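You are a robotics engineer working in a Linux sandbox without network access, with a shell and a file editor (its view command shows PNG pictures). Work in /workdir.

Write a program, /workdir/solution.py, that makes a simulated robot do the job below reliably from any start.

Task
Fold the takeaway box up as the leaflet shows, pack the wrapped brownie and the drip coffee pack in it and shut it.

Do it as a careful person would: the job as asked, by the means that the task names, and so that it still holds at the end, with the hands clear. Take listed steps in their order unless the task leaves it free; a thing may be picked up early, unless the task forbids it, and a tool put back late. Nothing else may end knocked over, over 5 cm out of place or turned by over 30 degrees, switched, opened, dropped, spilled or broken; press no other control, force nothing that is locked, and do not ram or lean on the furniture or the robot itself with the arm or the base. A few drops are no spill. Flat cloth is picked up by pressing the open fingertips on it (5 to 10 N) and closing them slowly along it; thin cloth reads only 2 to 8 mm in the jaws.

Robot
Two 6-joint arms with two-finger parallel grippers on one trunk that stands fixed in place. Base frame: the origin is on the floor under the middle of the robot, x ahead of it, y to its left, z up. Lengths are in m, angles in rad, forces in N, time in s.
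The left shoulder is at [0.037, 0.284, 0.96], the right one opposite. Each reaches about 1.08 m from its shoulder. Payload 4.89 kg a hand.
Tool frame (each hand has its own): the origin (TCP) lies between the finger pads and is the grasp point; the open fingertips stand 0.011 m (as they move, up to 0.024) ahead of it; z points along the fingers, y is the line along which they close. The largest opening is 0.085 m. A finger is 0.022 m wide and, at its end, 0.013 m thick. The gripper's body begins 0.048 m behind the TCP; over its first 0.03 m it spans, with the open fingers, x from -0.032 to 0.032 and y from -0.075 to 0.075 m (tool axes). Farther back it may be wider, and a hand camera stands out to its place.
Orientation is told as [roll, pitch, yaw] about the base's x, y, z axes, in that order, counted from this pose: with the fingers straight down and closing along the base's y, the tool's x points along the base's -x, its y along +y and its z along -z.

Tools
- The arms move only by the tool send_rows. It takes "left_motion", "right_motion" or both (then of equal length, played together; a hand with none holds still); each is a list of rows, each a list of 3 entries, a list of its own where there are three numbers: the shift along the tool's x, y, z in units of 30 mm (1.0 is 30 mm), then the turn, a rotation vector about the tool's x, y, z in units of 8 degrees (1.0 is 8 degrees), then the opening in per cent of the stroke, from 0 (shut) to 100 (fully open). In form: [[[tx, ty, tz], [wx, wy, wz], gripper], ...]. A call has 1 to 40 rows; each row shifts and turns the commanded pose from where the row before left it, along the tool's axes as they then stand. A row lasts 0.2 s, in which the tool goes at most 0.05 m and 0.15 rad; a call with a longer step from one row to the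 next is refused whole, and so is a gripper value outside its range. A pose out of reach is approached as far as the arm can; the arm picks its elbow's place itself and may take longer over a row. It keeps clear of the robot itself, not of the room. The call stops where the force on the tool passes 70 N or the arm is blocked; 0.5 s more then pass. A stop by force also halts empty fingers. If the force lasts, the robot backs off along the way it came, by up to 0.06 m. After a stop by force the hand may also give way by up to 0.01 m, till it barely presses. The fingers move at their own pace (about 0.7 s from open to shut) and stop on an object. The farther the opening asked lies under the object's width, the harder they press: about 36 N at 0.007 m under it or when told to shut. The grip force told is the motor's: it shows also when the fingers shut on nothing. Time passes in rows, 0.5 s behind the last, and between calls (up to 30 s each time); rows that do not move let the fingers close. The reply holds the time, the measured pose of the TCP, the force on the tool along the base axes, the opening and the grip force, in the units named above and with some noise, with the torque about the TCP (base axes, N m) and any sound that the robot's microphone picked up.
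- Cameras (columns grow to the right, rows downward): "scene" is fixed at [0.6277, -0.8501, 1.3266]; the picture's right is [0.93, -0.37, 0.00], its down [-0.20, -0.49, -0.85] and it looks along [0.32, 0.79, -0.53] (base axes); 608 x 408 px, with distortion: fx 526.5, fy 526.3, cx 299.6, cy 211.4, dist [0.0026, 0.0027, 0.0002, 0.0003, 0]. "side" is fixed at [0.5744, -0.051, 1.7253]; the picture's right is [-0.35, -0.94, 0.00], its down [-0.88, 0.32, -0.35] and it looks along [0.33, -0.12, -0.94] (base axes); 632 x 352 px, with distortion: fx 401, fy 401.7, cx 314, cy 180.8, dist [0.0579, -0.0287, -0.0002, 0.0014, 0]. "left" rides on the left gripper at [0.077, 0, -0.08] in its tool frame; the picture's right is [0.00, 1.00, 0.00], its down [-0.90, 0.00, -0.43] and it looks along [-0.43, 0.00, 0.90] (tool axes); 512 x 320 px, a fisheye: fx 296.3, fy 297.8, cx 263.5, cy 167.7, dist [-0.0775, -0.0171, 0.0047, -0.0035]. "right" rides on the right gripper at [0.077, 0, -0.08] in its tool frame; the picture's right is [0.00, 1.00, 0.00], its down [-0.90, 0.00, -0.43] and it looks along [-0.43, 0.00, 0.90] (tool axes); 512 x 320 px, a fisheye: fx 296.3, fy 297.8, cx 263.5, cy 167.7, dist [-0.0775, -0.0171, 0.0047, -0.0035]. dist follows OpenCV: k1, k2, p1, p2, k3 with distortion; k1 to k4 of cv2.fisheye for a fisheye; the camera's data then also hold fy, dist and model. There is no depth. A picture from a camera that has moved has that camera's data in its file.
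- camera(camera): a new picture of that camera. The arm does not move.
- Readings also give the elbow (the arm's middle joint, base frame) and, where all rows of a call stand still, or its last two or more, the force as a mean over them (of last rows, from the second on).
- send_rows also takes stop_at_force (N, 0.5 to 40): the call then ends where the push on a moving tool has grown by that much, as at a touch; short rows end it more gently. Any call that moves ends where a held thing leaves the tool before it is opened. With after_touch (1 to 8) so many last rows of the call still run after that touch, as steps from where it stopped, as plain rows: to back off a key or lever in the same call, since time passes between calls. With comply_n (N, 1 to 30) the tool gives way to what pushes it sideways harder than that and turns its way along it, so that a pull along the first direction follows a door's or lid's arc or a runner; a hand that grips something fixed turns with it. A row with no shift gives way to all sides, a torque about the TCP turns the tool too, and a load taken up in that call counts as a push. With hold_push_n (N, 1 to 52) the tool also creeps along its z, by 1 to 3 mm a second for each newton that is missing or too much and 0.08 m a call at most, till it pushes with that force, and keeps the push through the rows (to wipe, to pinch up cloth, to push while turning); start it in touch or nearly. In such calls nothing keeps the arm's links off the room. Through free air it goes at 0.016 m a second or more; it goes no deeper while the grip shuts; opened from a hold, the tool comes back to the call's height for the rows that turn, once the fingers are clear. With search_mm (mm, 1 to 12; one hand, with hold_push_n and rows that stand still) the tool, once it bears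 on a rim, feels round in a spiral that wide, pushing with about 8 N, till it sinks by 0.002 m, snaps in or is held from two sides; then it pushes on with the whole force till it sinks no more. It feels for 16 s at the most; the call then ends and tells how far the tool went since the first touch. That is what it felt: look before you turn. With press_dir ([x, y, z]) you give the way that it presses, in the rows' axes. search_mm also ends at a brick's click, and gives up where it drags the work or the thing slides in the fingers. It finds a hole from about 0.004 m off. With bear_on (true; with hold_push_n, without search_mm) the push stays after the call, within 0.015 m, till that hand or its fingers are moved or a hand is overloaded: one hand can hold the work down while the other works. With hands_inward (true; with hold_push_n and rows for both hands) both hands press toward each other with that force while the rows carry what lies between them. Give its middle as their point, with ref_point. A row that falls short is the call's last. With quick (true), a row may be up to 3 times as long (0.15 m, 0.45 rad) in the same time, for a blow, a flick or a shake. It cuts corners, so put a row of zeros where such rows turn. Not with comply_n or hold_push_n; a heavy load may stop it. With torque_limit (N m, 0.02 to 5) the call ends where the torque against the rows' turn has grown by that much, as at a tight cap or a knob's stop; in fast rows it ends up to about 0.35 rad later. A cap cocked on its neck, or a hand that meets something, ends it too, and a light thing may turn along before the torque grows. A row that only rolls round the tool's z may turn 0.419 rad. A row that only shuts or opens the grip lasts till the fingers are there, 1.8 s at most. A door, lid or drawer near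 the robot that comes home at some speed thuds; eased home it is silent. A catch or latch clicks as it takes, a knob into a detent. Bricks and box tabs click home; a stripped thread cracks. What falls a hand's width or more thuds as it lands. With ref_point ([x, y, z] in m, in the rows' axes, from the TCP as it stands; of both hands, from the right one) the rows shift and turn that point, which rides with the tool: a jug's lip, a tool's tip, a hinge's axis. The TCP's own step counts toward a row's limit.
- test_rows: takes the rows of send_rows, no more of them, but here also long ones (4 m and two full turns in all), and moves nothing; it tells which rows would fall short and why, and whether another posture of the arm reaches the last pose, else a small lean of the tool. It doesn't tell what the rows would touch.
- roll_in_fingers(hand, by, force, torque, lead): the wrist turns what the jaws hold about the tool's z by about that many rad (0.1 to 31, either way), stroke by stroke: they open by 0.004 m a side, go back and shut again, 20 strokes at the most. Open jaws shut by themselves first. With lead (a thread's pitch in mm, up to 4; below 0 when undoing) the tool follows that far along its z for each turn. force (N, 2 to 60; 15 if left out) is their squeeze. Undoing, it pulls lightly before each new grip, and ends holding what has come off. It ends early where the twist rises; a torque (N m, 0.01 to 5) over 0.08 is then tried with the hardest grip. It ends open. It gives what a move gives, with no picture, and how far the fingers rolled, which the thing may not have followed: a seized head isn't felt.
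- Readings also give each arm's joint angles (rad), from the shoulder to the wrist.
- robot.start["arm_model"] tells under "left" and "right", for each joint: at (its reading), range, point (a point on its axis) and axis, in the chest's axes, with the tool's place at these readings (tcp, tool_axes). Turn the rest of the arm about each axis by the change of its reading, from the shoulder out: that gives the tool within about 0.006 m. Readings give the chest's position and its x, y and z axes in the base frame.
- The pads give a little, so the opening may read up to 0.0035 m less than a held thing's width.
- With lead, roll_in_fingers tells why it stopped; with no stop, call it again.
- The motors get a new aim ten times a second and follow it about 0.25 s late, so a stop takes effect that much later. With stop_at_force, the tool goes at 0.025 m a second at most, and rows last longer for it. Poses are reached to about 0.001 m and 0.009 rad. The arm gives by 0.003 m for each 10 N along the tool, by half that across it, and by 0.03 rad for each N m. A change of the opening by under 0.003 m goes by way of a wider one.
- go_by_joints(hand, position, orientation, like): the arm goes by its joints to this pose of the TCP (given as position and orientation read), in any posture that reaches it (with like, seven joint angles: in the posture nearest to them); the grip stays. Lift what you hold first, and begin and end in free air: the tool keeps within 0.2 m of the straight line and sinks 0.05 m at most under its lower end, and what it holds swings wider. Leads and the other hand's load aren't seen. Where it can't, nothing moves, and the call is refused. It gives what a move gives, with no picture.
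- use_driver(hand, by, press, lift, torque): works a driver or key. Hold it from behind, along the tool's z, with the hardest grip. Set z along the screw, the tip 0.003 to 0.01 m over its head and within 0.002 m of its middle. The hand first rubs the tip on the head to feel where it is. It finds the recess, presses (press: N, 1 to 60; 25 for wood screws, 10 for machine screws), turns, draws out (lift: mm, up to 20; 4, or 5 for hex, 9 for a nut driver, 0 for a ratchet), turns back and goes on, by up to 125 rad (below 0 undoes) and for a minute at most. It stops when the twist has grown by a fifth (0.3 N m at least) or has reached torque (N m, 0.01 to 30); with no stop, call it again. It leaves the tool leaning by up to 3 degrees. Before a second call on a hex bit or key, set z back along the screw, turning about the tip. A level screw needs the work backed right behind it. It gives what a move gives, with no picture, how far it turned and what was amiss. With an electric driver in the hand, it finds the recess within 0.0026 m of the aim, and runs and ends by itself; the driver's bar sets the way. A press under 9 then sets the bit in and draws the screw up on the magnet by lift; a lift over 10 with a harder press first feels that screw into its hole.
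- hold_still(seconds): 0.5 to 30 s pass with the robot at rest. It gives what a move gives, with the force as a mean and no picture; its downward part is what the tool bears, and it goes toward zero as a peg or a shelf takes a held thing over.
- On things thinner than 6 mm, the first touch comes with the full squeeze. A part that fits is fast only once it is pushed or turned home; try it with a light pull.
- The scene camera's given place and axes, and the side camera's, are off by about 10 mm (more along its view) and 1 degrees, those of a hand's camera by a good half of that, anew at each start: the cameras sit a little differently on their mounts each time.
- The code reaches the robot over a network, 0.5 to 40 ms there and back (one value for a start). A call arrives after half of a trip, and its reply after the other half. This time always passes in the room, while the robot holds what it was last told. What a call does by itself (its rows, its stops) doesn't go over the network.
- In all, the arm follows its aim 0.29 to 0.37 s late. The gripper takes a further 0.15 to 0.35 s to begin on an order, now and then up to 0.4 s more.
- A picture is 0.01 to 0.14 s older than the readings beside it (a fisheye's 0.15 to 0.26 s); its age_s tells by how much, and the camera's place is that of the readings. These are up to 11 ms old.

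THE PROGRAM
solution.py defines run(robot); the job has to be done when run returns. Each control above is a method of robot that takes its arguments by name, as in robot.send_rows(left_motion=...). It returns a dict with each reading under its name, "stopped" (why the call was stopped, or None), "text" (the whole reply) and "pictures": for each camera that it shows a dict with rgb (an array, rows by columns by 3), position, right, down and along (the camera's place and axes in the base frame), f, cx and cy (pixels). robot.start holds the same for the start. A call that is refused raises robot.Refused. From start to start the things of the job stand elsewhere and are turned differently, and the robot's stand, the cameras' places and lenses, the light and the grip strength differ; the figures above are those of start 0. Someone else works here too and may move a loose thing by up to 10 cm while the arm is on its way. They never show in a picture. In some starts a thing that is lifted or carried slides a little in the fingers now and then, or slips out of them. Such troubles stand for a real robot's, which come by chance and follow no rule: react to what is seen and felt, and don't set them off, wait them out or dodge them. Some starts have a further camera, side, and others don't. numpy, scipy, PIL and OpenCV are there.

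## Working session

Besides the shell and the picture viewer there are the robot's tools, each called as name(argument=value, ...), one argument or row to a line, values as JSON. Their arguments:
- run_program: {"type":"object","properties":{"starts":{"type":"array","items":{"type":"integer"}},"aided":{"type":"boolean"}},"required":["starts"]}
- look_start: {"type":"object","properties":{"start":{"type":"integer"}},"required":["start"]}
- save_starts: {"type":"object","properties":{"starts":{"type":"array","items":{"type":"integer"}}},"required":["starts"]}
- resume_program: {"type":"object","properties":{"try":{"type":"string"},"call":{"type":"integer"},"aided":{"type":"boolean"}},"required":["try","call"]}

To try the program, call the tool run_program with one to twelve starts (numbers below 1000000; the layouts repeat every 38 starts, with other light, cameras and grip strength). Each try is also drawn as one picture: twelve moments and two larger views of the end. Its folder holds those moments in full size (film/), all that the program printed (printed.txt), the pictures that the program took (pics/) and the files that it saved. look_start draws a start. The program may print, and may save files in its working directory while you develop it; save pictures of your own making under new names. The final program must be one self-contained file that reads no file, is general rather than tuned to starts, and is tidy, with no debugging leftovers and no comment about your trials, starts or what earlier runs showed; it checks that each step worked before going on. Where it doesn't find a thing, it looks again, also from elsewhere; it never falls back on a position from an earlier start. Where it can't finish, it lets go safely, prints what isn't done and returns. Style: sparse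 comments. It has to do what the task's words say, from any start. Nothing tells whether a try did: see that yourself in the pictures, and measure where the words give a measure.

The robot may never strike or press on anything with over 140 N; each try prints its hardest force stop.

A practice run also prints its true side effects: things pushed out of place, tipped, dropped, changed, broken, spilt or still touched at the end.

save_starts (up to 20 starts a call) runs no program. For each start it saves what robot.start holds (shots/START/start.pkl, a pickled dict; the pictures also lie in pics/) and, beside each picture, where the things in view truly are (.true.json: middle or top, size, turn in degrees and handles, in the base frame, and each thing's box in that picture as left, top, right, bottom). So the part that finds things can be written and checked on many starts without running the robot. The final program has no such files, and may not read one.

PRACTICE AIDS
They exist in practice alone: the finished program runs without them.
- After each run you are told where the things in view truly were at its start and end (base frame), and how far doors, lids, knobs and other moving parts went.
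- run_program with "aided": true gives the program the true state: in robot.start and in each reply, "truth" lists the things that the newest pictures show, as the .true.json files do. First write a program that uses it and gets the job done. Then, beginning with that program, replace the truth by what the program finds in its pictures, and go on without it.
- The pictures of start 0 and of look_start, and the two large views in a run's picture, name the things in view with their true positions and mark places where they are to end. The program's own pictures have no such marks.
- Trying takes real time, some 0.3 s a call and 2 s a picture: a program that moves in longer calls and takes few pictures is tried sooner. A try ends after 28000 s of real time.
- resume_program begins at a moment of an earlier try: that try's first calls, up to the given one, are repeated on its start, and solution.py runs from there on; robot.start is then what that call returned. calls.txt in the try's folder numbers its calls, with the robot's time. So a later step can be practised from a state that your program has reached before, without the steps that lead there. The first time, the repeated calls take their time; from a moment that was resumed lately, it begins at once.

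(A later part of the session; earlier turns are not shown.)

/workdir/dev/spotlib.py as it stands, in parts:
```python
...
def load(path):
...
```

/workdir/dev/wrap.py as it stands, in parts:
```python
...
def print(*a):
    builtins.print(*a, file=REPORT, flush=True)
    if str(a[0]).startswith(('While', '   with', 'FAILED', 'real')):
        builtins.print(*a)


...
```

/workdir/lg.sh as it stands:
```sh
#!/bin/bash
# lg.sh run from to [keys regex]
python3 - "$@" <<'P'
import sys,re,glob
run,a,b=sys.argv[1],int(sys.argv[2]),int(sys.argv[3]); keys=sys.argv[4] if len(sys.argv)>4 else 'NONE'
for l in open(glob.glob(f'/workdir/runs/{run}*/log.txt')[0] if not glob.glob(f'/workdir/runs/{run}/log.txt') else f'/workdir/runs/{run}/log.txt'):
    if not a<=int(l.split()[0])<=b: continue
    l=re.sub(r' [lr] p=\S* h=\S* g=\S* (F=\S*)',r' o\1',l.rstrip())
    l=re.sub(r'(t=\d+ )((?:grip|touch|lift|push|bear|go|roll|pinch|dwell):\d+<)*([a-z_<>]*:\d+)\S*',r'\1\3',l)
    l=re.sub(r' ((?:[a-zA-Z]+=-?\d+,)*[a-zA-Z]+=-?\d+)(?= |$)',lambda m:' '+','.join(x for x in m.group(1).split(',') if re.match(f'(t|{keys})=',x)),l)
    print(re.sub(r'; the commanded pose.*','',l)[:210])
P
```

```bash
cd /workdir; cat src/f_steps.py
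```

```text
def lift_edge(arms, s, edge, inward, force, angles):
    """Lifts a flat panel by the friction of a fingertip's side pressed against its cut edge."""
    def go(a, press, step):
        arms.go(s, edge(a, press).shift(z=-0.8), step=step)
        return -arms.force(s) @ inward

    start = edge(0, -9).shift(z=6)
    arms.go(s, start.shift(z=110), start.shift(z=30))
    for _ in range(4):
        arms.arrive(s, start.shift(z=15), start)
        press, push = -1.5, go(0, -6, 5)
        while push < force - 1.5 and press < 14:
            press += 2.5
            push = go(0, press, 3)
        for a in (3, 8, 14, 20):
            press += np.clip((force - push) / 3, -1.5, 1.5)
            push = go(a, press, 8)
            if push < 2.5:
                break
        else:
            arms.go(s, *[edge(a, np.interp(a, (20, 60), (press, 3))) for a in angles], step=8)
            return
        arms.go(s, edge(a, -14))
    raise Failed('a panel could not be lifted')


def lift_lid(job, s):
    arms = job.arms
    if job.box['back'] + job.box['lid'] > 45:
        return

    def edge(a, press):
        return wing_edge(s, 0, a, press)

    def under(back, lid, press=0):
        return wing_edge(s, back, lid, press, 35, 12, 95)

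    lift_edge(arms, s, edge, -U, 12, range(25, 51, 5))
    arms.go(s, edge(40, 4), edge(30, 4), edge(25, 4).shift(u=14), under(0, 20, -12))
    arms.go(s, under(0, 20, 4), step=4)
    arms.go(s, *[under(*k, 3) for k in ((3, 28), (10, 35), (20, 42), (30, 48), (40, 53), (50, 58), (65, 65))], step=8)
    arms.go(s, under(50, 55), under(35, 40), under(30, 30).shift(15, -40, 15), under(30, 30).shift(15, -70, 60))


def raise_back(job, s):
    arms = job.arms
    back, slope = job.box['back'], job.box['back'] + job.box['lid']
    ready = lid_pinch(back, slope, 85, 0)
    arms.arrive(s, ready.shift(-20, -130, 20), ready.shift(v=-90))
    arms.go(s, ready, step=15)
    job.pinch(s, 1.5, 6, 'the lid')
    arms.go(s, *[lid_pinch(*k) for k in ((40, 70), (60, 80), (90, 88), (105, 85), (120, 80), (138, 75), (148, 72)) if k[0] > back], step=10)
    arms.go(s, *[lid_pinch(back, 72) for back in (156, 162, 168)], step=5)
    arms.dwell()
    arms.go(s, *[lid_pinch(*k) for k in ((150, 68), (135, 66), (120, 62), (100, 58), (75, 48))], step=10)
    free = lid_pinch(75, 48, 70, 0)
    arms.go(s, free, wait=3)
    arms.go(s, free.shift(-10, -90, 10), free.shift(-30, -130, 50))


def raise_front(job, s):
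    arms = job.arms
    arms.go(s, front_edge(0).shift(-10, -90, 120))
    if job.box['front'] < 35:
        lift_edge(arms, s, front_edge, U, 11, (25, 33, 40))
        arms.go(s, front_edge(30, 4), front_edge(20, 4).shift(u=-12), front_edge(15, -10, 20, 7))
        arms.go(s, *[front_edge(*k, 7) for k in ((15, 3, 20), (22, 3, 28), (30, 2, 36), (38, 2, 45))], step=5)
    else:
        arms.go(s, front_face(s, 35).shift(-20, 0, 60), front_face(s, 35).shift(u=-20))
    arms.go(s, *[front_face(s, a) for a in range(45, 151, 15)], step=10)
    arms.go(s, front_face(s, 160), front_face(s, 170), step=5)
    arms.dwell()
    arms.go(s, *[front_face(s, a) for a in (160, 140, 120, 100, 80, 70)], step=10)
    # The wall is left leaning outward, so that its ears will swing clear of the floor.
    arms.go(s, *[between_walls(s, *k) for k in ((-80, 75), (-12, 75), (-12, 47), (-46, 47), (-20, 50), (-20, 90))], step=12)


def fold_ear(job, k, s):
    arms = job.arms

    def face(a):
        return ear_face(k, s, a, np.interp(a, (100, 160), (90, 87)))

    start = face(-50).shift(u=9 * k)
    arms.go(s, start.shift(v=60 * s, z=60), start.shift(v=50 * s, z=35), start.shift(v=35 * s, z=6))
    arms.go(s, start)
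    for part in ((-50, -38, -25, -12, 0), (15, 30, 45, 60), (75, 88), (105,)):
        arms.go(s, *map(face, part), step=8)
    if not arms.go(s, *map(face, (120, 135, 150, 154)), step=5, stop_at_force=10):
        raise Failed('an ear jammed')
    arms.dwell()
    arms.go(s, *map(face, (135, 110, 90, 75)), face(75).shift(v=55 * s, z=30), step=12)


def fold_ears(job, s):
    for k in (-1, 1):
        fold_ear(job, k, s)


def square_walls(job, s):
    """Tips the front and back walls inward till their ears meet the floor, then eases them upright."""
    def under(back, lid, press=0):
        return wing_edge(s, back, lid, press, 35, 16)

    arms, start = job.arms, front_face(s, 60, 25)
    arms.go(s, start.shift(-10, 110 * s, 60), start.shift(-10, 110 * s, 30), start.shift(u=-10), start, front_face(s, 74, 25))
    arms.go(s, front_face(s, 84, 25), front_face(s, 97, 25), step=3, stop_at_force=4)
    arms.go(s, front_face(s, 75, 25), step=6)
    arms.go(s, start.shift(-10, 110 * s, 60), under(78, -45, -20).shift(v=70 * s), under(78, -45, -20))
    arms.go(s, under(78, -45), under(92, -45), under(92, -25), step=6)
    arms.go(s, under(88, -45, -10), under(88, -45, -15).shift(v=70 * s), step=12)
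    arms.arrive(s, between_walls(s, 0, 100).shift(v=110 * s), between_walls(s, 0, 80), between_walls(s, 0, 54))
    for u in (24, 32.5, -24, -31):
        arms.go(s, between_walls(s, u, 54), step=6)
    arms.go(s, between_walls(s, 0, 54), between_walls(s, 0, 90))


def raise_side(job, s):
    arms = job.arms
    if job.box['outer', s] + job.box['inner', s] < 25:
        lift_edge(arms, s, lambda a, press: side_edge(s, a, press), -s * V, 12, (25, 33, 40, 48, 54))
        arms.go(s, side_edge(s, 40, 1), side_edge(s, 25, -4))
    else:
        arms.go(s, side_flat(s, 0, 16).shift(v=10 * s, z=130))
    arms.go(s, side_flat(s, 0, 16).shift(v=10 * s))
    arms.go(s, *[side_flat(s, *k) for k in ((0, 16), (2, 22), (8, 28), (18, 34), (30, 40), (48, 42), (60, 42), (75, 40), (92, 38))], step=8)
    arms.dwell()
    arms.go(s, side_flat(s, 70, 30), side_flat(s, 50, 20), side_flat(s, 45, 15).shift(v=25 * s), side_flat(s, 45, 15).shift(v=45 * s, z=60))


def lock_side(job, s):
    arms = job.arms
    clicks = job.locks.setdefault(s, arms.clicks)
    start = side_face(s, 40, 0, 10, 8, 66, 0)
    arms.go(s, start.shift(v=70 * s, z=70), start.shift(v=70 * s, z=45), start.shift(v=30 * s, z=-5))

    def roll(*stages):
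        arms.go(s, *[side_face(s, *k) for k in stages], step=6)

    roll((40, 0, 15, 8, 66, 0), (52, 0, 20, 8, 66, 0), (62, 0, 20, 8, 60, 0))
    roll((72, 0, 20, 8, 52, 0), (82, 0, 20, 8, 44, 0), (88, 1, 22, 8, 38, 0))
    roll((88, 1, 22, 8, 38, 48), (88, 1, 22, 8, 38, 48))
    roll((90, 35, 28, 8, 36, 48), (90, 65, 30, 9, 30, 48))
    roll((90, 95, 32, 10, 20, 48), (90, 108, 36, 11, 16, 48))
    arms.dwell(5)
    roll((90, 88, 48, 20, 16, 48), (90, 80, 58, 32, 14, 48))
    for k in ((38, 25, 7), (28, 16, 2), (20, 11, 0)):
        arms.go(s, side_pinch(s, *k), step=5, wait=3)
    arms.go(s, side_pinch(s, 0, 11, 0), step=5)
    arms.grip(s, 0)
    for _ in range(4):
        if arms.gap(s) > 11.5:
            arms.go(s, side_pinch(s, 0, 12, 7).shift(v=2 * s), side_pinch(s, 0, 13, 7).shift(v=2 * s), step=2, wait=2)
        if arms.gap(s) > 11.5:
            arms.go(s, side_pinch(s, 0, 11, 0), step=2, wait=2)
    job.pinch(s, 7.5, 14, 'the doubled side wall')
    while arms.clicks == clicks and arms.force(s)[2] < 50 and arms.pose(s).height() > 4:
        arms.go(s, arms.aim(s).shift(z=-4), step=2)
    arms.go(s, arms.pose(s).opened(0), step=5)
    arms.grip(s, 30, 3)
    arms.go(s, arms.aim(s).shift(z=75))
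    if arms.clicks == clicks:
        raise Failed('the side wall did not click home')


def fold_flap(job, s):
    arms = job.arms
    ready = flap_pinch(s, job.box['back'] + job.box['lid'], job.box['flap'], 70)
    arms.go(s, ready.shift(-30, 110 * s, 20), ready.shift(v=60 * s))
    arms.go(s, ready, step=12)
    job.pinch(s, 1.5, 6, 'the flap')
    arms.go(s, *[flap_pinch(s, 47, a) for a in range(10, 101, 10) if a > job.box['flap']], step=10)
    arms.dwell(5)
    arms.go(s, flap_pinch(s, 47, 85), flap_pinch(s, 47, 70), flap_pinch(s, 42, 55))
    arms.grip(s, 45, 3)
    arms.go(s, arms.aim(s).shift(v=75 * s))


def fold_wing(job, s):
    arms = job.arms
    if job.box['wing', s] < 35:
        ready = wing_pinch(s, job.box['back'] + job.box['lid'], job.box['wing', s], 55)
        arms.go(s, ready.shift(-30, 100 * s, 20), ready.shift(v=55 * s))
        arms.go(s, ready, step=12)
        job.pinch(s, 1.5, 6, 'the wing')
        arms.go(s, *[wing_pinch(s, 44, a) for a in range(10, 91, 10)], step=10)
        arms.dwell(4)
        arms.go(s, *[wing_pinch(s, 44, a) for a in (78, 64, 51)])
        arms.grip(s, 36, 3)
        arms.go(s, arms.aim(s).back(45), wing_pinch(s, 44, 30, 45).back(50).shift(v=15 * s))
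    arms.go(s, wing_face(s, 44, 28).back(30))
    arms.go(s, *[wing_face(s, 44, a) for a in (33, 48, 62, 75, 90, 105, 120)], step=8)
    arms.go(s, *[wing_face(s, 44, a, None) for a in (135, 147, 160)], step=5, wait=3)
    arms.dwell()
    arms.go(s, wing_face(s, 34, 160, None), step=5)
    arms.go(s, wing_face(s, 40, 135), wing_face(s, 42, 110), wing_face(s, 42, 80), wing_face(s, 42, 80).back(50), step=8)


def swing_lid(job, s):
    arms, start = job.arms, lid_back(s, 34).shift(u=12)
    arms.go(s, start.shift(-40, 150 * s, 60), start.shift(v=110 * s, z=20), start)
    arms.go(s, *[lid_back(s, a) for a in (40, 52, 65, 78, 91, 105, 120, 135, 150, 160, 168)], step=10)
    arms.dwell()
    arms.go(s, lid_back(s, 150), lid_back(s, 130), lid_back(s, 120).shift(z=25), step=10)


def tuck_flap(job, s):
    arms, slope = job.arms, job.box['back'] + job.box['lid']
    u, _, z = LID_HINGE + LID * way(slope) + FLAP * way(slope + job.box['flap'])
    start = flap_tip(s, u - 14, z - 15, 24)
    arms.arrive(s, start.shift(-25, 80 * s, 60), start.shift(-20, 0, 40), start)
    arms.go(s, *[flap_tip(s, u + a * (-38 - u), z - 15 + b * (79 - z), tilt)
                 for a, b, tilt in ((0, 0, 24), (0.27, 0.48, 20), (0.62, 0.83, 12), (1, 1, 2))], step=5)
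    arms.bear(s, 15)
    arms.lift(-s)
    arms.go(-s, lid_top(-s, 10, 125).shift(v=-55 * s), lid_top(-s, 10, 125))
    arms.go(-s, *[lid_top(-s, *k) for k in ((10, 100), (8, 90), (6, 82), (4, 76))], step=4)
    arms.lift(s, 8)
    arms.go(s, arms.aim(s).shift(-25, 0, 4), arms.aim(s).shift(-25, 90 * s, 50))
    arms.go(-s, *[lid_top(-s, *k) for k in ((0, 70), (-3, 66), (-6, 63), (-8, 60), (-8, 58))], step=4)
    arms.dwell()
    arms.lift(-s, 25)
    arms.go(-s, hold_rim(-s).pose.shift(v=-30 * s, z=42))


def square_box(job, s):
    arms = job.arms
    arms.go(s, back_face(s, 70).shift(v=60 * s, z=70), back_face(s, 70).shift(z=30), back_face(s, 70))
    for u in (54, 49, 46, 44.5, 43):
        arms.go(s, back_face(s, u), step=4)
        if arms.force(s)[0] > 4.5:
            break
    arms.dwell(4)
    arms.go(s, back_face(s, 62), step=5)
    arms.go(s, back_face(s, 62).shift(z=60))
    arms.lift(-s)
    job.park(-s)
```

```bash
cd /workdir; cat src/g_packs.py src/h_station.py src/i_run.py; cat dev/wrap.py
```

```text
def on_board(job, name):
    """A pack's middle and the direction of its length, in the box's frame."""
    item, arms = job.items[name], job.arms
    return arms.axes.T @ (placing(item)[1] - arms.origin), item['yaw'] - job.box['yaw']


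def pack_corners(name, middle, yaw):
    return middle + item_shape({'x': 0, 'y': 0, 'z': 0, 'yaw': yaw, 'size': SIZES[name]})[0][:4]


def nearer_hand(job, name):
    return LEFT if (placing(job.items[name])[1] - job.arms.origin) @ heading(job.table['yaw'] + 90) > 0 else RIGHT


def item_grip(name, middle, along):
    """The hand leans back along the pack, so that the pack's far end hangs low under an upright hand."""
    tilt = GRIP_TILTS[name]
    R = frame(along * sin(tilt) - Z * cos(tilt), np.cross(Z, along))
    return tip_at(middle + 3 * along, R, 47).at_height(2).opened(75)


def item_place(s, z, gap):
    return tip_at((0, 0, z), lean(spin=-90 * s), 47).opened(gap)


def best_grip(job, s, name, middle, yaw):
    shoulder = job.arms.axes.T @ (SHOULDER * (1, s, 1) - job.arms.origin)
    grips = [item_grip(name, middle, along) for along in (heading(yaw), -heading(yaw)) if along @ unit(middle - shoulder) > -0.3]
    return min(grips, key=lambda grip: job.strain(s, grip.shift(z=45)) + np.linalg.norm(grip.p - shoulder) / 500)


def best_shove(job, s, name, fault):
    """The start and end of a push along the board after which fault(middle, yaw) is least."""
    (middle, yaw), (axes, origin), options = on_board(job, name), placing(job.table), []
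    yaw_of_table = job.table['yaw'] - job.box['yaw']
    for bearing, distance in product(range(0, 360, 20), (30, 55, 80, 110)):
        push = heading(bearing + yaw_of_table)
        goal = middle + distance * push
        depth, across, _ = ((job.arms.origin + pack_corners(name, goal, yaw) @ job.arms.axes.T - origin) @ axes).T
        cost = fault(goal, yaw) + distance / 100 + max(30 - depth.min(), depth.max() - 415, np.abs(across).max() - 365, 0) / 5
        rear = ((pack_corners(name, middle, yaw) - middle) @ push).min()
        for tilt in (0, 20, 40):
            R = turn(Z, wrap(bearing, 180) + yaw_of_table) @ lean(-tilt)
            start = tip_at(middle + (rear - 21 - tilt / 4) * push, R, 30).at_height(5)
            end = start.shift(*(distance + 10) * push)
            nearness = max(190 - abs(start.p[1]), 0) / 10 * (start.p[0] < 200)
            options.append((cost + nearness + tilt / 100 + job.strain(s, start.shift(z=45)) + job.strain(s, end), start, end))
    return min(options, key=lambda option: option[0])[1:]


def shove(job, s, name, fault):
    arms = job.arms
    job.clear_hands()
    job.seek(s, name)
    start, end = best_shove(job, s, name, fault)
    job.park(-s, start, end)
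    arms.arrive(s, start.shift(z=100), start.shift(z=24))
    if not arms.touch(s, 5):
        arms.go(s, end, step=5, stop_at_force=6)
    arms.go(s, arms.aim(s).shift(*6 * unit(start.p - end.p)), arms.aim(s).shift(z=100))
    job.seek(s, name)


def pick(job, name):
    """Returns the hand that has the pack."""
    arms = job.arms
    for _ in range(6):
        s = nearer_hand(job, name)
        before, grip = placing(job.items[name])[1], best_grip(job, s, name, *on_board(job, name))
        if job.strain(s, grip.shift(z=25)) > 1:
            shove(job, s, name, lambda middle, yaw: 3 * job.strain(s, best_grip(job, s, name, middle, yaw).shift(z=45)))
            continue
        job.park(-s, grip, item_place(s, 130, 0))
        arms.arrive(s, *[grip.shift(z=100)] * int(np.linalg.norm(arms.aim(s).p - grip.p) > 90), grip.shift(z=40), wait=1)
        if not job.spot(name, [job.picture(HAND[s])], before, 160):
            arms.go(s, grip.shift(z=100))
            job.seek(s, name)
        elif np.linalg.norm(placing(job.items[name])[1] - before) < 12:
            grip = best_grip(job, s, name, *on_board(job, name))
            arms.go(s, grip.shift(z=25))
            if arms.go(s, grip, step=5, stop_at_force=4) or arms.pose(s).height() < 6:
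                arms.grip(s, GRIP_GAPS[name], 5)
            if arms.gripping(s):
                del job.items[name]
                return s
            break
    raise Failed(f'the {name} could not be picked up')


def packed(job, s, name):
    """Whether the pack's colour shows on the box's floor."""
    arms = job.arms
    arms.go(s, item_place(s, 143, 30), wait=2)
    picture = job.picture(HAND[s])
    job.look(s)
    job.park(s)
    floor = arms.origin + vec(*product(range(-36, 37, 2), range(-70, 71, 2), [25])) @ arms.axes.T
    hue = sample(picture.green / picture.red, picture.project(floor)[None])
    return np.mean(hue > 1.15 if name == 'coffee' else hue < 0.88 * min(np.median(hue), 1)) > 0.05


def pack(job, name):
    arms = job.arms
    if name not in job.items and packed(job, RIGHT, name):
        return
    first = nearer_hand(job, name) if name in job.items else LEFT
    if not job.seek(first, name):
        job.park(first)
        if not job.seek(-first, name):
            raise Failed(f'the {name} was not found')
    s = pick(job, name)
    held, arms.carrying = arms.aim(s), s
    beside, over = item_place(s, 60, held.gap).shift(v=185 * s), item_place(s, 130, held.gap)
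    half_way = Pose((held.p + beside.p) / 2, lean(), held.gap).at_height(55)
    path = [held.shift(z=35), half_way, beside, over.shift(v=155 * s), over]
    arms.arrive(s, *path, over.shift(z=-25), step=25)
    if not arms.go(s, item_place(s, 38, held.gap), step=4, stop_at_force=2.5) and arms.pose(s).height() > 70:
        arms.go(s, *reversed(path), step=25)
        raise Failed(f'the {name} did not go into the box')
    arms.carrying = None
    arms.grip(s, SIZES[name][1] + 4, 5)
    arms.go(s, arms.aim(s).shift(z=6), step=6)
    arms.grip(s, 30)
    if not packed(job, s, name):
        raise Failed(f'the {name} is not in the box')


def place_of(box):
    return vec(box['x'], box['y'], box['yaw'])


def frames_at(job, places):
    """The box's axes and origin at each place (x, y, yaw)."""
    return Rotation.from_rotvec(np.outer(places[:, 2], Z), degrees=True).as_matrix(), places * (1, 1, 0) + job.arms.origin * Z


def arm_at(job, places, s, pose):
    turns, centres = frames_at(job, places)
    return s, centres + turns @ pose.p, turns @ pose.R[:, 2]


def hardship(job, step, places):
    hold, works = arm_at(job, places, -step.s, step.hold.pose), [arm_at(job, places, step.s, pose) for pose in step.poses]
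    return np.max([strain(*work, job.table) + crowding(work, hold) for work in works], axis=0) + strain(*hold, job.table)


def intrusion(job, places, name, middle, yaw, working=True):
    """How deep a pack lies in the room that the box, or the work on it, needs with the box at each place."""
    zones = [((-80, -125), (110, 125))] + [((0, -135), (242, 135))] * int(job.box['back'] + max(job.box['lid'], 0) < 45)
    for s in HAND:
        if job.box['top', s] < 45:
            zones += [((-115, 0), (115, 240 * s)), ((-20, 0), (20, 305 * s))] if working else [((-62, 0), (62, 242 * s))]
    corners, (turns, centres) = job.arms.origin + pack_corners(name, middle, yaw) @ job.arms.axes.T, frames_at(job, places)
    rim = ((np.vstack(np.linspace(corners, np.roll(corners, 1, axis=0), 5)) - centres[:, None]) @ turns)[..., :2]
    return np.max([np.minimum(rim - np.min(zone, 0), np.max(zone, 0) - rim).min(2).max(1) for zone in zones], axis=0)


def best_place(job, steps):
    """Where the box should go for the first of the steps and as many more as can be, or None if it may stay."""
    (axes, origin), now = placing(job.table), place_of(job.box)

    def unfitness(places, room):
        yaws = wrap(places[:, 2] - job.table['yaw'])
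        margins = (places[:, :2] - origin[:2]) @ axes[:2, 0] - 44 * cos(yaws) - 88 * np.abs(sin(yaws))
        return (np.maximum(EDGE_MARGIN - margins, 0) / 10 + np.maximum(np.abs(yaws) - 55, 0) + hardship(job, steps[0], places)
                + sum(intrusion(job, places, name, *on_board(job, name)) > -room for name in job.items))

    if job.box['back'] + job.box['lid'] > 100 or (present := unfitness(now[None], 0)[0]) < 1:
        return None
    places = vec(*[(*(origin + axes @ (depth, across, 0))[:2], now[2] + wrap(job.table['yaw'] + yaw - now[2]))
                   for depth, across, yaw in product(range(70, 155, 12), range(-160, 201, 20), range(-50, 41, 6))])
    cost = unfitness(places, 8)
    if present < cost.min() + 0.7:
        return None
    places, cost = places[cost < cost.min() + 0.4], cost[cost < cost.min() + 0.4]
    ease = np.clip(1.3 - vec(*[hardship(job, step, places) for step in steps[:9]]), 0, 1)
    cost += np.linalg.norm((places - now) / (200, 150, 60), axis=1) - 0.6 * np.minimum.accumulate(ease).sum(0)
    return places[cost.argmin()]


def clear_way(job, route):
    """Pushes the packs off the route along which the box slides, and out of the room for the work at its end."""
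    for name in list(job.items):
        def depth(middle, yaw):
            return max(intrusion(job, route, name, middle, yaw, False).max(), *intrusion(job, route[-1:], name, middle, yaw))

        for _ in range(3):
            if depth(*on_board(job, name)) > 0:
                shove(job, nearer_hand(job, name), name, lambda middle, yaw: max(depth(middle, yaw) + 18, 0) / 4)


def take_tab(job, s):
    """Pinches the end of a flat side by its two cut edges."""
    arms, beyond = job.arms, tab_grip(s).shift(v=28 * s)
    arms.arrive(s, beyond.shift(z=90), beyond.shift(z=15))
    job.look(-s)
    arms.arrive(s, beyond)
    level = arms.pose(s).height() if arms.touch(s, -5) else 0
    arms.go(s, beyond.at_height(level + 1.2), tab_grip(s).at_height(level + 1.2), step=6)
    arms.go(s, tab_grip(s).at_height(level))
    job.pinch(s, 76, 82, 'the end of the side', 72)


def carry(job, route):
    """Slides the box through the places, by a locked side wall or by the end of a flat side."""
    arms, box, handles = job.arms, job.box, []
    for s in HAND:
        walled = box['top', s] > 45
        if walled or box['outer', s] + box['inner', s] < 25:
            pose = hold_wall(s).pose if walled else tab_grip(s)
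            twist = abs(wrap(box['yaw'] - job.table['yaw']) - 90 * s) / 60
            cost = strain(*arm_at(job, route, s, pose), job.table).max() + (twist + 2 * (not walled)) - arms.gripping(s)
            handles.append((cost, s, walled, pose))
    if not handles:
        raise Failed('the box offers no grip')
    _, s, walled, pose = min(handles)
    if walled:
        job.hold(s, hold_wall(s))
    else:
        job.clear_hands()
        job.park(-s, pose)
        take_tab(job, s)
    job.park(-s, *[arms.local(Pose(centre + axes @ pose.p, axes @ pose.R)) for axes, centre in zip(*frames_at(job, route))])
    arms.lift(s, 1.5 if walled else 3)
    grip, arms.carrying = arms.aim(s), s
    legs = 1 + int(np.abs((route[-1] - route[0]) / (40, 40, 12)).max())
    for place in np.linspace(place_of(job.box), route[-1], legs + 1)[1:]:
        job.settle(job.box | dict(zip(('x', 'y', 'yaw'), place)))
        arms.go(s, grip, step=8)
    arms.carrying = None
    if walled:
        arms.bear(s, hold_wall(s).force, 3)
    else:
        arms.let_go(s)
    job.look(-s)


def station(job, steps):
    """Brings the box within reach for the steps, with the packs out of the way."""
    for _ in range(4):
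        goal = best_place(job, steps)
        if goal is None:
            return clear_way(job, place_of(job.box)[None])
        route = np.linspace(place_of(job.box), goal, 12)
        clear_way(job, route)
        carry(job, route)
    raise Failed('the box could not be brought within reach')


def prepare(job, steps):
    s, hold = -steps[0].s, steps[0].hold
    for _ in range(4):
        station(job, steps)
        if job.holds(s, hold):
            return
        job.hold(s, hold)
    raise Failed('the box could not be held within reach')


class Step(NamedTuple):
    """s is the working hand, folds maps creases to their angle and tolerance afterwards,
    hold is what the other hand does meanwhile, and poses are those that are hardest to reach."""
    words: str
    action: object
    s: int
    folds: dict = {}
    hold: Hold = None
    poses: tuple = ()


def both(*key, angle, tolerance):
    return {(*key, s): (angle, tolerance) for s in HAND}


def ear_step(s):
    starts = [ear_face(k, s, -50).shift(9 * k, v * s, z) for k in (1, -1) for v, z in ((60, 60), (35, 0))]
    return Step(f'fold the {HAND[s]} ears', fold_ears, s, {('ear', k, s): (90, 25) for k in (1, -1)} | {'front': (85, 16)}, hold_side(-s), starts)


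def side_steps(s, hold):
    return (Step(f'raise the {HAND[s]} side', raise_side, s, {('outer', s): (50, 18), ('top', s): (5, 40), ('inner', s): (20, 40)},
                 hold, (side_flat(s, 92, 38), side_edge(s, 0).shift(z=120))),
            Step(f'lock the {HAND[s]} side', lock_side, s, {('outer', s): (90, 10), ('top', s): (82, None), ('inner', s): (98, None)},
                 hold, (side_face(s, 40, 0, 10, 8, 66, 0).shift(v=70 * s, z=70), side_pinch(s, 28, 16, 2))))


def wing_step(s):
    return Step(f'fold the {HAND[s]} wing', fold_wing, s, {'lid': (-52, 25), ('wing', s): (95, 15)},
                hold_wall(-s), (wing_face(s, 44, 28).back(30), wing_pinch(s, 44, 90), wing_pinch(s, 44, 0).shift(-30, 100 * s, 20)))


def free_tray(job, s):
    station(job, CLOSING)
    job.clear_hands()


FOLDING = (
    Step('lift the lid', lift_lid, RIGHT, {'back': (22, 20), 'lid': (40, 18)},
         HOLD_FRONT, (wing_edge(RIGHT, 0, 0, -9).shift(z=30), wing_edge(RIGHT, 30, 30, 0, 35).shift(15, -70, 60))),
    Step('raise the back wall', raise_back, RIGHT, {'back': (80, 18), 'lid': (-40, 25)} | both('ear', 1, angle=-40, tolerance=None),
         HOLD_FRONT, (lid_pinch(20, 60).shift(-20, -130, 20), lid_pinch(75, 48), lid_pinch(75, 48).shift(-10, -90, 10))),
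    Step('raise the front wall', raise_front, RIGHT, {'front': (85, 18)} | both('ear', -1, angle=-40, tolerance=None),
         HOLD_REAR, (front_edge(0).shift(z=30), front_edge(40), between_walls(RIGHT, -12, 75))),
    ear_step(LEFT), ear_step(RIGHT),
    Step('square the walls', square_walls, RIGHT, {'front': (90, 10), 'back': (90, 10)}, hold_side(LEFT),
         (*[wing_edge(RIGHT, 78, -45, -20, 35, 16).shift(v=v) for v in (0, -70)],
          front_face(RIGHT, 60, 25).shift(u=-10), front_face(RIGHT, 60, 25).shift(-10, -110, 60), between_walls(RIGHT, 0, 80))),
    *side_steps(RIGHT, hold_side(LEFT)), *side_steps(LEFT, hold_wall(RIGHT)),
    Step('fold the flap', fold_flap, LEFT, {'lid': (-50, 25), 'flap': (56, None)}, hold_wall(RIGHT),
         (flap_pinch(LEFT, 45, 0), flap_pinch(LEFT, 47, 0).shift(v=60))),
    wing_step(LEFT), wing_step(RIGHT))
PACKING = (
    Step('set the tray ready', free_tray, RIGHT),
    Step('pack the coffee', lambda job, s: pack(job, 'coffee'), RIGHT),
    Step('pack the brownie', lambda job, s: pack(job, 'brownie'), LEFT))
CLOSING = (
    Step('swing the lid over', swing_lid, RIGHT, {'back': (88, 12), 'lid': (45, 25), 'flap': (56, 25)}, hold_rim(LEFT),
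         [lid_back(RIGHT, 34).shift(12, v, 20) for v in (0, -110)]),
    Step('tuck the flap in', tuck_flap, RIGHT, {'back': (86, 10), 'lid': (94, 12), 'flap': (85, 15)} | both('wing', angle=93, tolerance=15),
         hold_rim(LEFT), (flap_tip(RIGHT, -50, 90, 24),)),
    Step('square the box', square_box, RIGHT, {'back': (90, 5), 'lid': (90, 10), 'flap': (88, 15)},
         hold_rim(LEFT), (back_face(RIGHT, 70).shift(z=50),)))
STEPS = (Step('find the blank', lambda job, s: job.survey(), RIGHT), *FOLDING, *PACKING, *CLOSING)


def do_step(job, index, again):
    step = STEPS[index]
    if again and job.box:
        job.look(step.s, {key: job.box[key] for key in step.folds})
    if step.hold:
        prepare(job, [later for later in STEPS[index:] if later.hold])
    step.action(job, step.s)
    if step.folds:
        job.confirm(step.s, step.folds)


def attempt(job, index):
    for count in range(4):
        try:
            do_step(job, index, count > 0)
            return True
        except (Failed, job.robot.Refused) as trouble:
            print(f'While trying to {STEPS[index].words}: {trouble}')
            job.withdraw()
    return False


def run(robot):
    job = Job(robot)
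    for index in range(len(STEPS)):
        if not attempt(job, index):
            print('Not done: ' + ', '.join(step.words for step in STEPS[index:]))
            return
    job.withdraw()
    print('The box is folded, packed and shut.')


# ---- development wrapper ----
import pickle, time, traceback
NAMES = {'front wall': 'front', 'back wall': 'back', 'lid': 'lid', 'tuck flap': 'flap'}
for _s, _n in HAND.items():
    NAMES.update({f'{_n} front ear': ('ear', -1, _s), f'{_n} back ear': ('ear', 1, _s), f'{_n} outer wall': ('outer', _s), f'{_n} wall top': ('top', _s), f'{_n} inner wall': ('inner', _s), f'{_n} lid wing': ('wing', _s)})


import builtins
REPORT = open('report.txt', 'w')


def print(*a):
    builtins.print(*a, file=REPORT, flush=True)
    if str(a[0]).startswith(('While', '   with', 'FAILED', 'real')):
        builtins.print(*a)


def short(k):
    return k if isinstance(k, str) else (k[0][0] + ('F' if k[1] < 0 else 'B') * (len(k) == 3) + 'RL'[k[-1] > 0])


class Spy:
    def __init__(self, robot, calls):
        self.r, self.start, self.calls, self.truth, self.fresh, self.last, self.log = robot, robot.start, calls, {}, {}, robot.start, open('log.txt', 'w')
        self.job, self.shots = None, []
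        self.note(robot.start)

    def note(self, rep):
        self.fresh = {}
        for t in rep.get('truth') or []:
            n = t['name'].replace('takeaway box ', '')
            self.fresh[NAMES.get(n, n)] = t
        self.truth.update(self.fresh)

    def __getattr__(self, name):
        if name == 'Refused':
            return self.r.Refused

        def call(**kw):
            rep = getattr(self.r, name)(**kw)
            self.calls += 1
            self.note(rep)
            if name == 'camera':
                self.shots.append((self.calls, kw['camera'], rep['pictures'][kw['camera']], {s: tuple(self.job.arms.measured(s)) for s in HAND}))
                return rep
            self.last = rep
            a = self.job.arms; keep = a.last; a.last = rep
            ex = [l for l in rep['text'].split('\n') if 'heard' in l or 'short by' in l]
            import sys
            f = sys._getframe(1); where = []
            while f:
                if f.f_code.co_name not in ('move', 'go', 'arrive', 'call', 'run', '<module>', '<lambda>') and f.f_globals is globals(): where.append(f'{f.f_code.co_name}:{f.f_lineno}')
                f = f.f_back
            self.log.write(f"{self.calls} t={rep['clock']:.0f} {'<'.join(where[:3])} " + ' '.join(
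                f"{HAND[s][0]}{'*' * (HAND[s] + '_motion' in kw)} p={np.round(a.pose(s).p).astype(int).tolist()} h={a.pose(s).height():.1f} g={a.gap(s):.1f}/{rep[HAND[s] + '_grasp_force']:.0f} F={np.round(a.force(s)).astype(int).tolist()}".replace(', ', ',') for s in HAND)
                + ' ' + ','.join(f"{short(k)}={t['now']:.0f}" for k, t in self.fresh.items() if abs(t.get('now', 0)) > 1) + f" {rep['stopped'] or ''} {' '.join(ex)[:150]}\n")
            self.log.flush()
            a.last = keep
            return rep
        return call


def box_error(spy, box):
    t = spy.truth.get('takeaway box')
    if not t:
        return None
    d = turn(Z, box['yaw']).T @ (placing(box)[1] - 1000 * vec(*t['centre']) + 1.5 * Z)
    return vec(d[0], d[1], box['z'] + spy.job.level - 748, wrap(box['yaw'] - t['yaw'] - 90))


def report(job, tag):
    spy, box = job.robot, job.box
    e = box_error(spy, box)
    its = ' '.join(f"{n[:3]}{np.round([i['x'] - 1e3 * t['centre'][0], i['y'] - 1e3 * t['centre'][1], wrap(i['yaw'] - t['yaw'], 180)]).astype(int).tolist()}" for n, i in job.items.items() for k, t in spy.fresh.items() if isinstance(k, str) and n in k)
    print(f"#{spy.calls} t={spy.last['clock']:.0f} {tag} at {box['x']:.0f},{box['y']:.0f},{box['yaw']:.0f} err", None if e is None else np.round(e, 1).tolist(), its,
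          ' '.join(f"{short(k)}={box[k]:.0f}/{'%.0f' % spy.fresh[k]['now'] if k in spy.fresh else '?'}" for k in CREASES if box[k] or k in spy.fresh and abs(spy.fresh[k]['now']) > 4).replace(', ', ','))


class DevJob(Job):
    def fit_box(self, pictures, box, doubtful):
        r = super().fit_box(pictures, box, doubtful)
        spy = self.robot
        shots = [(n, c, {k: v for k, v in d.items() if k != 'rgb'}, h) for n, c, d, h in spy.shots[-len(pictures):]]
        pickle.dump(dict(shots=shots, mounts=self.mounts, guess=box, doubtful=doubtful, fit=r, truth=spy.truth, fresh=list(spy.fresh), table=self.table, items=self.items), open(f'look_{spy.calls:04d}.pkl', 'wb'))
        self.share = max(self.share, r[0]) if getattr(self, 'share_at', None) == spy.calls else r[0]
        self.share_at = spy.calls
        return r

    def look(self, s, *a, **k):
        r = super().look(s, *a, **k)
        report(self, f'look {self.share:.2f}')
        return r

    def spot(self, name, pictures, centre, radius):
        spy = self.robot
        shots = [(n, c, {k: v for k, v in d.items() if k != 'rgb'}, h) for n, c, d, h in spy.shots[-len(pictures):]]
        r = super().spot(name, pictures, centre, radius)
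        pickle.dump(dict(shots=shots, mounts=self.mounts, box=self.box, name=name, centre=centre, radius=radius, ok=r, item=self.items.get(name), truth=spy.truth, fresh=list(spy.fresh)), open(f'spot_{spy.calls:04d}_{name}.pkl', 'wb'))
        import sys
        if sys._getframe(1).f_code.co_name != 'look':
            t = [t for k, t in spy.truth.items() if isinstance(k, str) and name in k]
            i = self.items.get(name)
            print(f'#{spy.calls} spot {name} by {sys._getframe(1).f_code.co_name}: {r}', np.round([i['x'] - 1e3 * t[0]['centre'][0], i['y'] - 1e3 * t[0]['centre'][1], wrap(i['yaw'] - t[0]['yaw'], 180)]).astype(int).tolist() if t and i else '')
        return r

    def withdraw(self):
        import sys
        err = sys.exc_info()[1]
        print('   withdraw at call', self.robot.calls, [f'{f.name}:{f.lineno}' for f in traceback.extract_tb(err.__traceback__)][2:] if err else '')
        self.robot.camera(camera='scene')
        self.fails = getattr(self, 'fails', 0) + 1
        if self.fails > 5:
            raise RuntimeError('too many')
        super().withdraw()

    def survey(self):
        try:
            super().survey()
        finally:
            pickle.dump(dict(shots=[(n, c, {k: v for k, v in d.items() if k != 'rgb'}, h) for n, c, d, h in self.robot.shots], truth=self.robot.truth), open('survey.pkl', 'wb'))
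        report(self, 'survey')
        print('table', {k: round(float(v)) for k, v in self.table.items()}, 'mounts', np.round(list(self.mounts.values()), 1).tolist(), list(self.items))


def traced(f):
    def g(job, *a):
        print(f'#{job.robot.calls} {f.__name__}', np.round(a[0][[0, -1]]).astype(int).tolist() if f.__name__ == 'carry' else a[:2])
        return f(job, *a)
    return g


carry, shove = traced(carry), traced(shove)


def plain(x):
    if isinstance(x, Pose):
        return ('Pose', x.p.tolist(), x.R.tolist(), float(x.gap))
    if isinstance(x, tuple):
        return tuple(map(plain, x))
    if isinstance(x, dict):
        return {k: plain(v) for k, v in x.items()}
    return round(float(x), 3) if isinstance(x, (float, np.floating, np.integer)) else x


def run(robot):
    spy = Spy(robot, RESUME['calls'] if RESUME else 0)
    job = spy.job = DevJob(spy)
    t0 = time.time()
    if RESUME:
        job.__dict__.update(RESUME['job'])
        job.settle(job.box)
        job.arms.bearing = RESUME['bearing']
        for s in HAND:
            job.arms.aims[s] = job.arms.aims[s].opened(RESUME['gaps'][s])
    if 'experiment' in globals():
        return experiment(job, spy)
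    try:
        for i in range(RESUME['step'] if RESUME else 0, min(LAST + 1, len(STEPS))):
            what = STEPS[i].words
            state = dict(calls=spy.calls, step=i, job={k: plain(v) for k, v in job.__dict__.items() if k not in ('robot', 'arms', 'share', 'share_at')}, bearing=job.arms.bearing, gaps={s: float(job.arms.aims[s].gap) for s in HAND})
            open(f'state_{i:02d}.txt', 'w').write(repr(state))
            print(f'== {i} {what} (call {spy.calls})')
            if not attempt(job, i):
                raise Failed('gave up')
        state = dict(calls=spy.calls, step=i + 1, job={k: plain(v) for k, v in job.__dict__.items() if k not in ('robot', 'arms', 'share', 'share_at')}, bearing=job.arms.bearing, gaps={s: float(job.arms.aims[s].gap) for s in HAND})
        open(f'state_{i + 1:02d}.txt', 'w').write(repr(state))
    except Exception as err:
        print('FAILED at call', spy.calls, repr(err)[:300], [f'{f.name}:{f.lineno}' for f in traceback.extract_tb(err.__traceback__)][1:])
        spy.camera(camera='scene')
    print('real', round(time.time() - t0), 'sim', spy.last['clock'])
```

```bash
cd /workdir; ls runs/075_start1 | head -80; cat runs/075_start1/report.txt | tail -50 | cut -c1-220; ./lg.sh 075_start1 470 520
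```

```text
calls.txt
film
film.png
log.txt
look_0043.pkl
look_0061.pkl
look_0068.pkl
look_0086.pkl
look_0098.pkl
look_0107.pkl
look_0128.pkl
look_0133.pkl
look_0139.pkl
look_0157.pkl
look_0164.pkl
look_0184.pkl
look_0189.pkl
look_0195.pkl
look_0211.pkl
look_0218.pkl
look_0238.pkl
look_0253.pkl
look_0272.pkl
look_0296.pkl
look_0300.pkl
look_0307.pkl
look_0326.pkl
look_0350.pkl
look_0358.pkl
look_0368.pkl
look_0374.pkl
look_0400.pkl
look_0407.pkl
look_0415.pkl
look_0424.pkl
look_0429.pkl
look_0436.pkl
look_0452.pkl
look_0458.pkl
look_0478.pkl
look_0533.pkl
look_0582.pkl
look_0631.pkl
pics
printed.txt
report.txt
solution.py
spot_0012_brownie.pkl
spot_0012_coffee.pkl
spot_0016_coffee.pkl
spot_0024_coffee.pkl
spot_0028_brownie.pkl
spot_0036_brownie.pkl
spot_0043_brownie.pkl
spot_0043_coffee.pkl
spot_0061_brownie.pkl
spot_0061_coffee.pkl
spot_0068_brownie.pkl
spot_0068_coffee.pkl
spot_0086_brownie.pkl
spot_0086_coffee.pkl
spot_0098_brownie.pkl
spot_0098_coffee.pkl
spot_0107_brownie.pkl
spot_0107_coffee.pkl
spot_0128_brownie.pkl
spot_0128_coffee.pkl
spot_0133_brownie.pkl
spot_0133_coffee.pkl
spot_0139_brownie.pkl
spot_0139_coffee.pkl
spot_0157_brownie.pkl
spot_0157_coffee.pkl
spot_0164_brownie.pkl
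spot_0164_coffee.pkl
spot_0184_brownie.pkl
spot_0184_coffee.pkl
spot_0189_brownie.pkl
spot_0189_coffee.pkl
spot_0195_brownie.pkl
#533 t=1035 look 0.85 at 536,-161,20 err [-1.3, -0.9, 0.3, 0.4] bro[-2, 0, 1] front=90/90 back=88/87 lid=-52/-53 flap=56/52 eFL=90/89 eBL=90/89 oL=89/90 tL=82/83 iL=98/97 wL=94/94 eFR=90/? eBR=90/? oR=88/? tR=82/86 iR=98
#535 spot brownie by seek: True [-2, -2, 1]
#539 spot brownie by pick: False [-2, -2, 1]
#542 spot brownie by seek: True [-1, -3, 1]
#546 spot brownie by pick: False [-1, -3, 1]
#549 spot brownie by seek: True [-1, -3, 1]
#553 spot brownie by pick: False [-1, -3, 1]
#556 spot brownie by seek: True [-2, 0, 0]
#560 spot brownie by pick: False [-2, 0, 0]
#563 spot brownie by seek: True [-2, 0, 1]
#567 spot brownie by pick: False [-2, 0, 1]
#570 spot brownie by seek: True [-1, 0, 1]
#574 spot brownie by pick: False [-1, 0, 1]
#577 spot brownie by seek: True [-2, 0, 2]
While trying to pack the brownie: the brownie could not be picked up
   withdraw at call 577 ['<lambda>:1450', 'pack:1246', 'pick:1222']
#582 t=1110 look 0.84 at 536,-161,20 err [-1.5, -0.9, 0.3, 0.5] bro[-3, 0, 1] front=90/90 back=88/87 lid=-52/-53 flap=56/52 eFL=90/89 eBL=90/89 oL=89/90 tL=82/83 iL=98/97 wL=94/94 eFR=90/? eBR=90/? oR=88/? tR=82/86 iR=98
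#584 spot brownie by seek: True [-2, 0, 1]
#588 spot brownie by pick: False [-2, 0, 1]
#591 spot brownie by seek: True [-2, 0, 0]
#595 spot brownie by pick: False [-2, 0, 0]
#598 spot brownie by seek: True [-2, 0, 0]
#602 spot brownie by pick: False [-2, 0, 0]
#605 spot brownie by seek: True [-2, 0, 1]
#609 spot brownie by pick: False [-2, 0, 1]
#612 spot brownie by seek: True [-1, 0, 1]
#616 spot brownie by pick: False [-1, 0, 1]
#619 spot brownie by seek: True [-2, 0, 1]
#623 spot brownie by pick: False [-2, 0, 1]
#626 spot brownie by seek: True [-1, -3, 1]
While trying to pack the brownie: the brownie could not be picked up
   withdraw at call 626 ['<lambda>:1450', 'pack:1246', 'pick:1222']
#631 t=1186 look 0.83 at 536,-161,20 err [-1.5, -1.0, 0.3, 0.4] bro[-3, 0, 1] front=90/90 back=88/87 lid=-52/-53 flap=56/52 eFL=90/89 eBL=90/89 oL=89/90 tL=82/83 iL=98/97 wL=94/94 eFR=90/? eBR=90/? oR=88/? tR=82/86 iR=98
#633 spot brownie by seek: True [-1, 0, 1]
#637 spot brownie by pick: False [-1, 0, 1]
#640 spot brownie by seek: True [-2, -1, 2]
#644 spot brownie by pick: False [-2, -1, 2]
#647 spot brownie by seek: True [-1, -3, 2]
#651 spot brownie by pick: False [-1, -3, 2]
#654 spot brownie by seek: True [-4, -2, 7]
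#658 spot brownie by pick: False [-4, -2, 7]
#661 spot brownie by seek: True [-2, 0, 0]
#665 spot brownie by pick: False [-2, 0, 0]
#668 spot brownie by seek: True [-2, 0, 0]
#672 spot brownie by pick: False [-2, 0, 0]
#675 spot brownie by seek: True [-1, 0, 1]
While trying to pack the brownie: the brownie could not be picked up
   withdraw at call 675 ['<lambda>:1450', 'pack:1246', 'pick:1222']
FAILED at call 678 Failed('gave up') []
real 2186 sim 1260.0
470 t=933 pack:1251 oF=[0,0,0] r* p=[1,0,126] h=105.0 g=47.8/12 F=[0,1,0] 
471 t=937 pack:1252 oF=[0,-1,0] r* p=[0,1,60] h=39.0 g=47.8/11 F=[1,1,0] 
472 t=939 pack:1256 oF=[1,0,0] r* p=[0,1,59] h=38.9 g=52.0/0 F=[0,0,0] 
473 t=940 pack:1257 oF=[0,-1,1] r* p=[-1,0,66] h=45.8 g=52.0/0 F=[0,-1,0] 
474 t=942 pack:1258 oF=[0,0,0] r* p=[0,0,66] h=42.7 g=30.0/0 F=[0,0,0] 
475 t=943 packed:1228 oF=[-1,0,0] r* p=[-3,-1,164] h=141.1 g=30.0/0 F=[0,0,0] 
477 t=947 look:781 oF=[0,0,0] r* p=[-27,-148,193] h=157.2 g=85.0/0 F=[0,0,0] 
479 t=949 park:728 oF=[0,0,0] r* p=[37,-283,179] h=168.1 g=85.0/0 F=[0,-1,-1] 
480 t=950 seek:822 l* p=[-77,259,198] h=185.6 g=85.2/0 F=[-1,1,0] oF=[0,0,0] 
482 t=952 park:728 l* p=[-197,204,182] h=170.9 g=85.2/0 F=[0,1,0] oF=[-1,-1,-1] 
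483 t=953 park:728 oF=[0,1,0] r* p=[37,-283,179] h=168.2 g=85.0/0 F=[-1,0,-1] 
484 t=955 seek:822 l* p=[-75,258,202] h=189.3 g=85.2/0 F=[1,0,0] oF=[0,0,0] 
486 t=957 park:728 oF=[0,0,0] r* p=[37,-283,180] h=169.4 g=85.0/0 F=[0,-1,0] 
487 t=960 shove:1192 l* p=[51,305,52] h=27.1 g=29.8/0 F=[0,0,0] oF=[0,1,0] 
488 t=961 shove:1192 l* p=[50,304,52] h=27.1 g=29.8/0 F=[0,0,0] oF=[-1,0,0] 
489 t=963 shove:1193 l* p=[49,303,29] h=4.5 g=29.8/0 F=[0,-1,-1] oF=[-1,-1,0] 
490 t=968 shove:1194 l* p=[-35,216,30] h=5.5 g=30.5/1 F=[0,0,0] oF=[0,0,0] 
491 t=970 shove:1195 l* p=[-37,217,131] h=105.8 g=30.5/0 F=[0,0,0] oF=[-1,-1,-1] 
492 t=973 seek:822 l* p=[-77,262,200] h=188.0 g=85.1/0 F=[-1,0,-1] oF=[0,0,0] 
494 t=974 park:728 oF=[0,0,0] r* p=[36,-281,181] h=169.8 g=85.0/0 F=[0,0,0] 
495 t=978 pick:1209 l* p=[-49,200,66] h=48.9 g=75.2/0 F=[0,0,-1] oF=[0,0,0] 
496 t=979 pick:1209 l* p=[-48,199,66] h=49.1 g=75.2/0 F=[0,0,-1] oF=[-1,0,0] 
498 t=980 pick:1211 l* p=[-49,197,127] h=110.2 g=75.2/0 F=[-1,0,0] oF=[0,0,0] 
499 t=984 seek:822 l* p=[-131,197,198] h=186.1 g=85.3/0 F=[1,0,0] oF=[0,0,0] 
501 t=985 park:728 oF=[0,0,0] r* p=[36,-282,181] h=169.8 g=85.0/0 F=[1,0,0] 
502 t=989 pick:1209 l* p=[-51,196,65] h=47.6 g=75.4/0 F=[0,1,0] oF=[0,0,0] 
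503 t=990 pick:1209 l* p=[-50,195,65] h=47.7 g=75.4/0 F=[0,0,0] oF=[0,-1,0] 
505 t=992 pick:1211 l* p=[-50,196,126] h=108.7 g=75.4/0 F=[-1,0,0] oF=[0,0,1] 
506 t=995 seek:822 l* p=[-137,190,200] h=187.6 g=85.1/0 F=[0,0,0] oF=[0,-1,0] 
508 t=997 park:728 oF=[0,0,0] r* p=[36,-282,180] h=168.9 g=85.0/0 F=[0,0,1] 
509 t=1001 pick:1209 l* p=[-53,195,65] h=48.1 g=75.2/0 F=[0,0,1] oF=[0,0,1] 
510 t=1002 pick:1209 l* p=[-55,195,66] h=48.8 g=75.2/0 F=[0,0,0] oF=[0,-1,0] 
512 t=1003 pick:1211 l* p=[-57,194,127] h=110.6 g=75.2/0 F=[0,0,1] oF=[0,0,-1] 
513 t=1007 seek:822 l* p=[-144,191,200] h=187.3 g=85.1/0 F=[0,0,0] oF=[1,1,0] 
515 t=1008 park:728 oF=[0,0,0] r* p=[36,-282,180] h=169.0 g=85.0/0 F=[1,0,0] 
516 t=1012 pick:1209 l* p=[-49,197,63] h=46.2 g=75.1/0 F=[1,1,0] oF=[0,0,0] 
517 t=1013 pick:1209 l* p=[-49,197,64] h=47.3 g=75.1/0 F=[0,0,1] oF=[-1,-1,0] 
519 t=1014 pick:1211 l* p=[-49,198,125] h=108.5 g=75.1/0 F=[0,0,1] oF=[0,0,0] 
520 t=1018 seek:822 l* p=[-135,194,200] h=187.3 g=85.1/0 F=[-1,0,0] oF=[0,0,0] 
```

```bash
cd /workdir; cat > /tmp/a.py <<'E'
import pickle,glob,re
last=None
for f in sorted(glob.glob('runs/075_start1/spot_*brownie.pkl')):
    d=pickle.load(open(f,'rb'))
    t=[t for k,t in d['truth'].items() if isinstance(k,str) and 'brownie' in k]
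    s=str(t)
    if s!=last: print(f[-22:],d['ok'],s[:400])
    last=s
E
python3 /tmp/a.py | cut -c1-330 | awk 'NR<4 || (NR>0 && /spot_04[3-9]|spot_050/)'; ls runs/075_start1/pics | sed -n 50,80p | tr '\n' ' '; cat runs/075_start1/printed.txt | tail -20
```

```text
/spot_0012_brownie.pkl True [{'name': 'wrapped brownie', 'centre': [0.475, 0.031, 0.756], 'size': [0.075, 0.046, 0.017], 'yaw': 77.0, 'tilt': 0, 'foot_top_z': [0.748, 0.765]}]
/spot_0036_brownie.pkl True [{'name': 'wrapped brownie', 'centre': [0.45, 0.086, 0.756], 'size': [0.075, 0.046, 0.017], 'yaw': 84.0, 'tilt': 0, 'foot_top_z': [0.748, 0.765]}]
/spot_0238_brownie.pkl False [{'name': 'wrapped brownie', 'centre': [0.45, 0.085, 0.756], 'size': [0.075, 0.046, 0.017], 'yaw': 84.0, 'tilt': 0, 'foot_top_z': [0.748, 0.765]}]
/spot_0452_brownie.pkl False [{'name': 'wrapped brownie', 'centre': [0.456, 0.086, 0.75], 'size': [0.075, 0.046, 0.017], 'yaw': 85.0, 'tilt': 5, 'foot_top_z': [0.74, 0.761]}]
/spot_0493_brownie.pkl True [{'name': 'wrapped brownie', 'centre': [0.424, 0.004, 0.75], 'size': [0.075, 0.046, 0.017], 'yaw': 97.0, 'tilt': 5, 'foot_top_z': [0.74, 0.761]}]
170_left.png 189_left.json 189_left.png 197_left.json 197_left.png 220_left.json 220_left.png 225_right.json 225_right.png 232_right.json 232_right.png 249_right.json 249_right.png 256_right.json 256_right.png 279_right.json 279_right.png 295_right.json 295_right.png 315_right.json 315_right.png 340_right.json 340_right.png 345_left.json 345_left.png 352_left.json 352_left.png 372_left.json 372_left.png 398_left.json 398_left.png While trying to fold the left wing: a hand was stopped: stopped in row 3 (left hand): the arm was blocked (forearm on something outside); the commanded pose is now the measured one
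   withdraw at call 387 ['fold_wing:1091', 'go:413', 'move:407']
While trying to pack the brownie: the brownie could not be picked up
   withdraw at call 528 ['<lambda>:1450', 'pack:1246', 'pick:1222']
While trying to pack the brownie: the brownie could not be picked up
   withdraw at call 577 ['<lambda>:1450', 'pack:1246', 'pick:1222']
While trying to pack the brownie: the brownie could not be picked up
   withdraw at call 626 ['<lambda>:1450', 'pack:1246', 'pick:1222']
While trying to pack the brownie: the brownie could not be picked up
   withdraw at call 675 ['<lambda>:1450', 'pack:1246', 'pick:1222']
FAILED at call 678 Failed('gave up') []
real 2186 sim 1260.0
```

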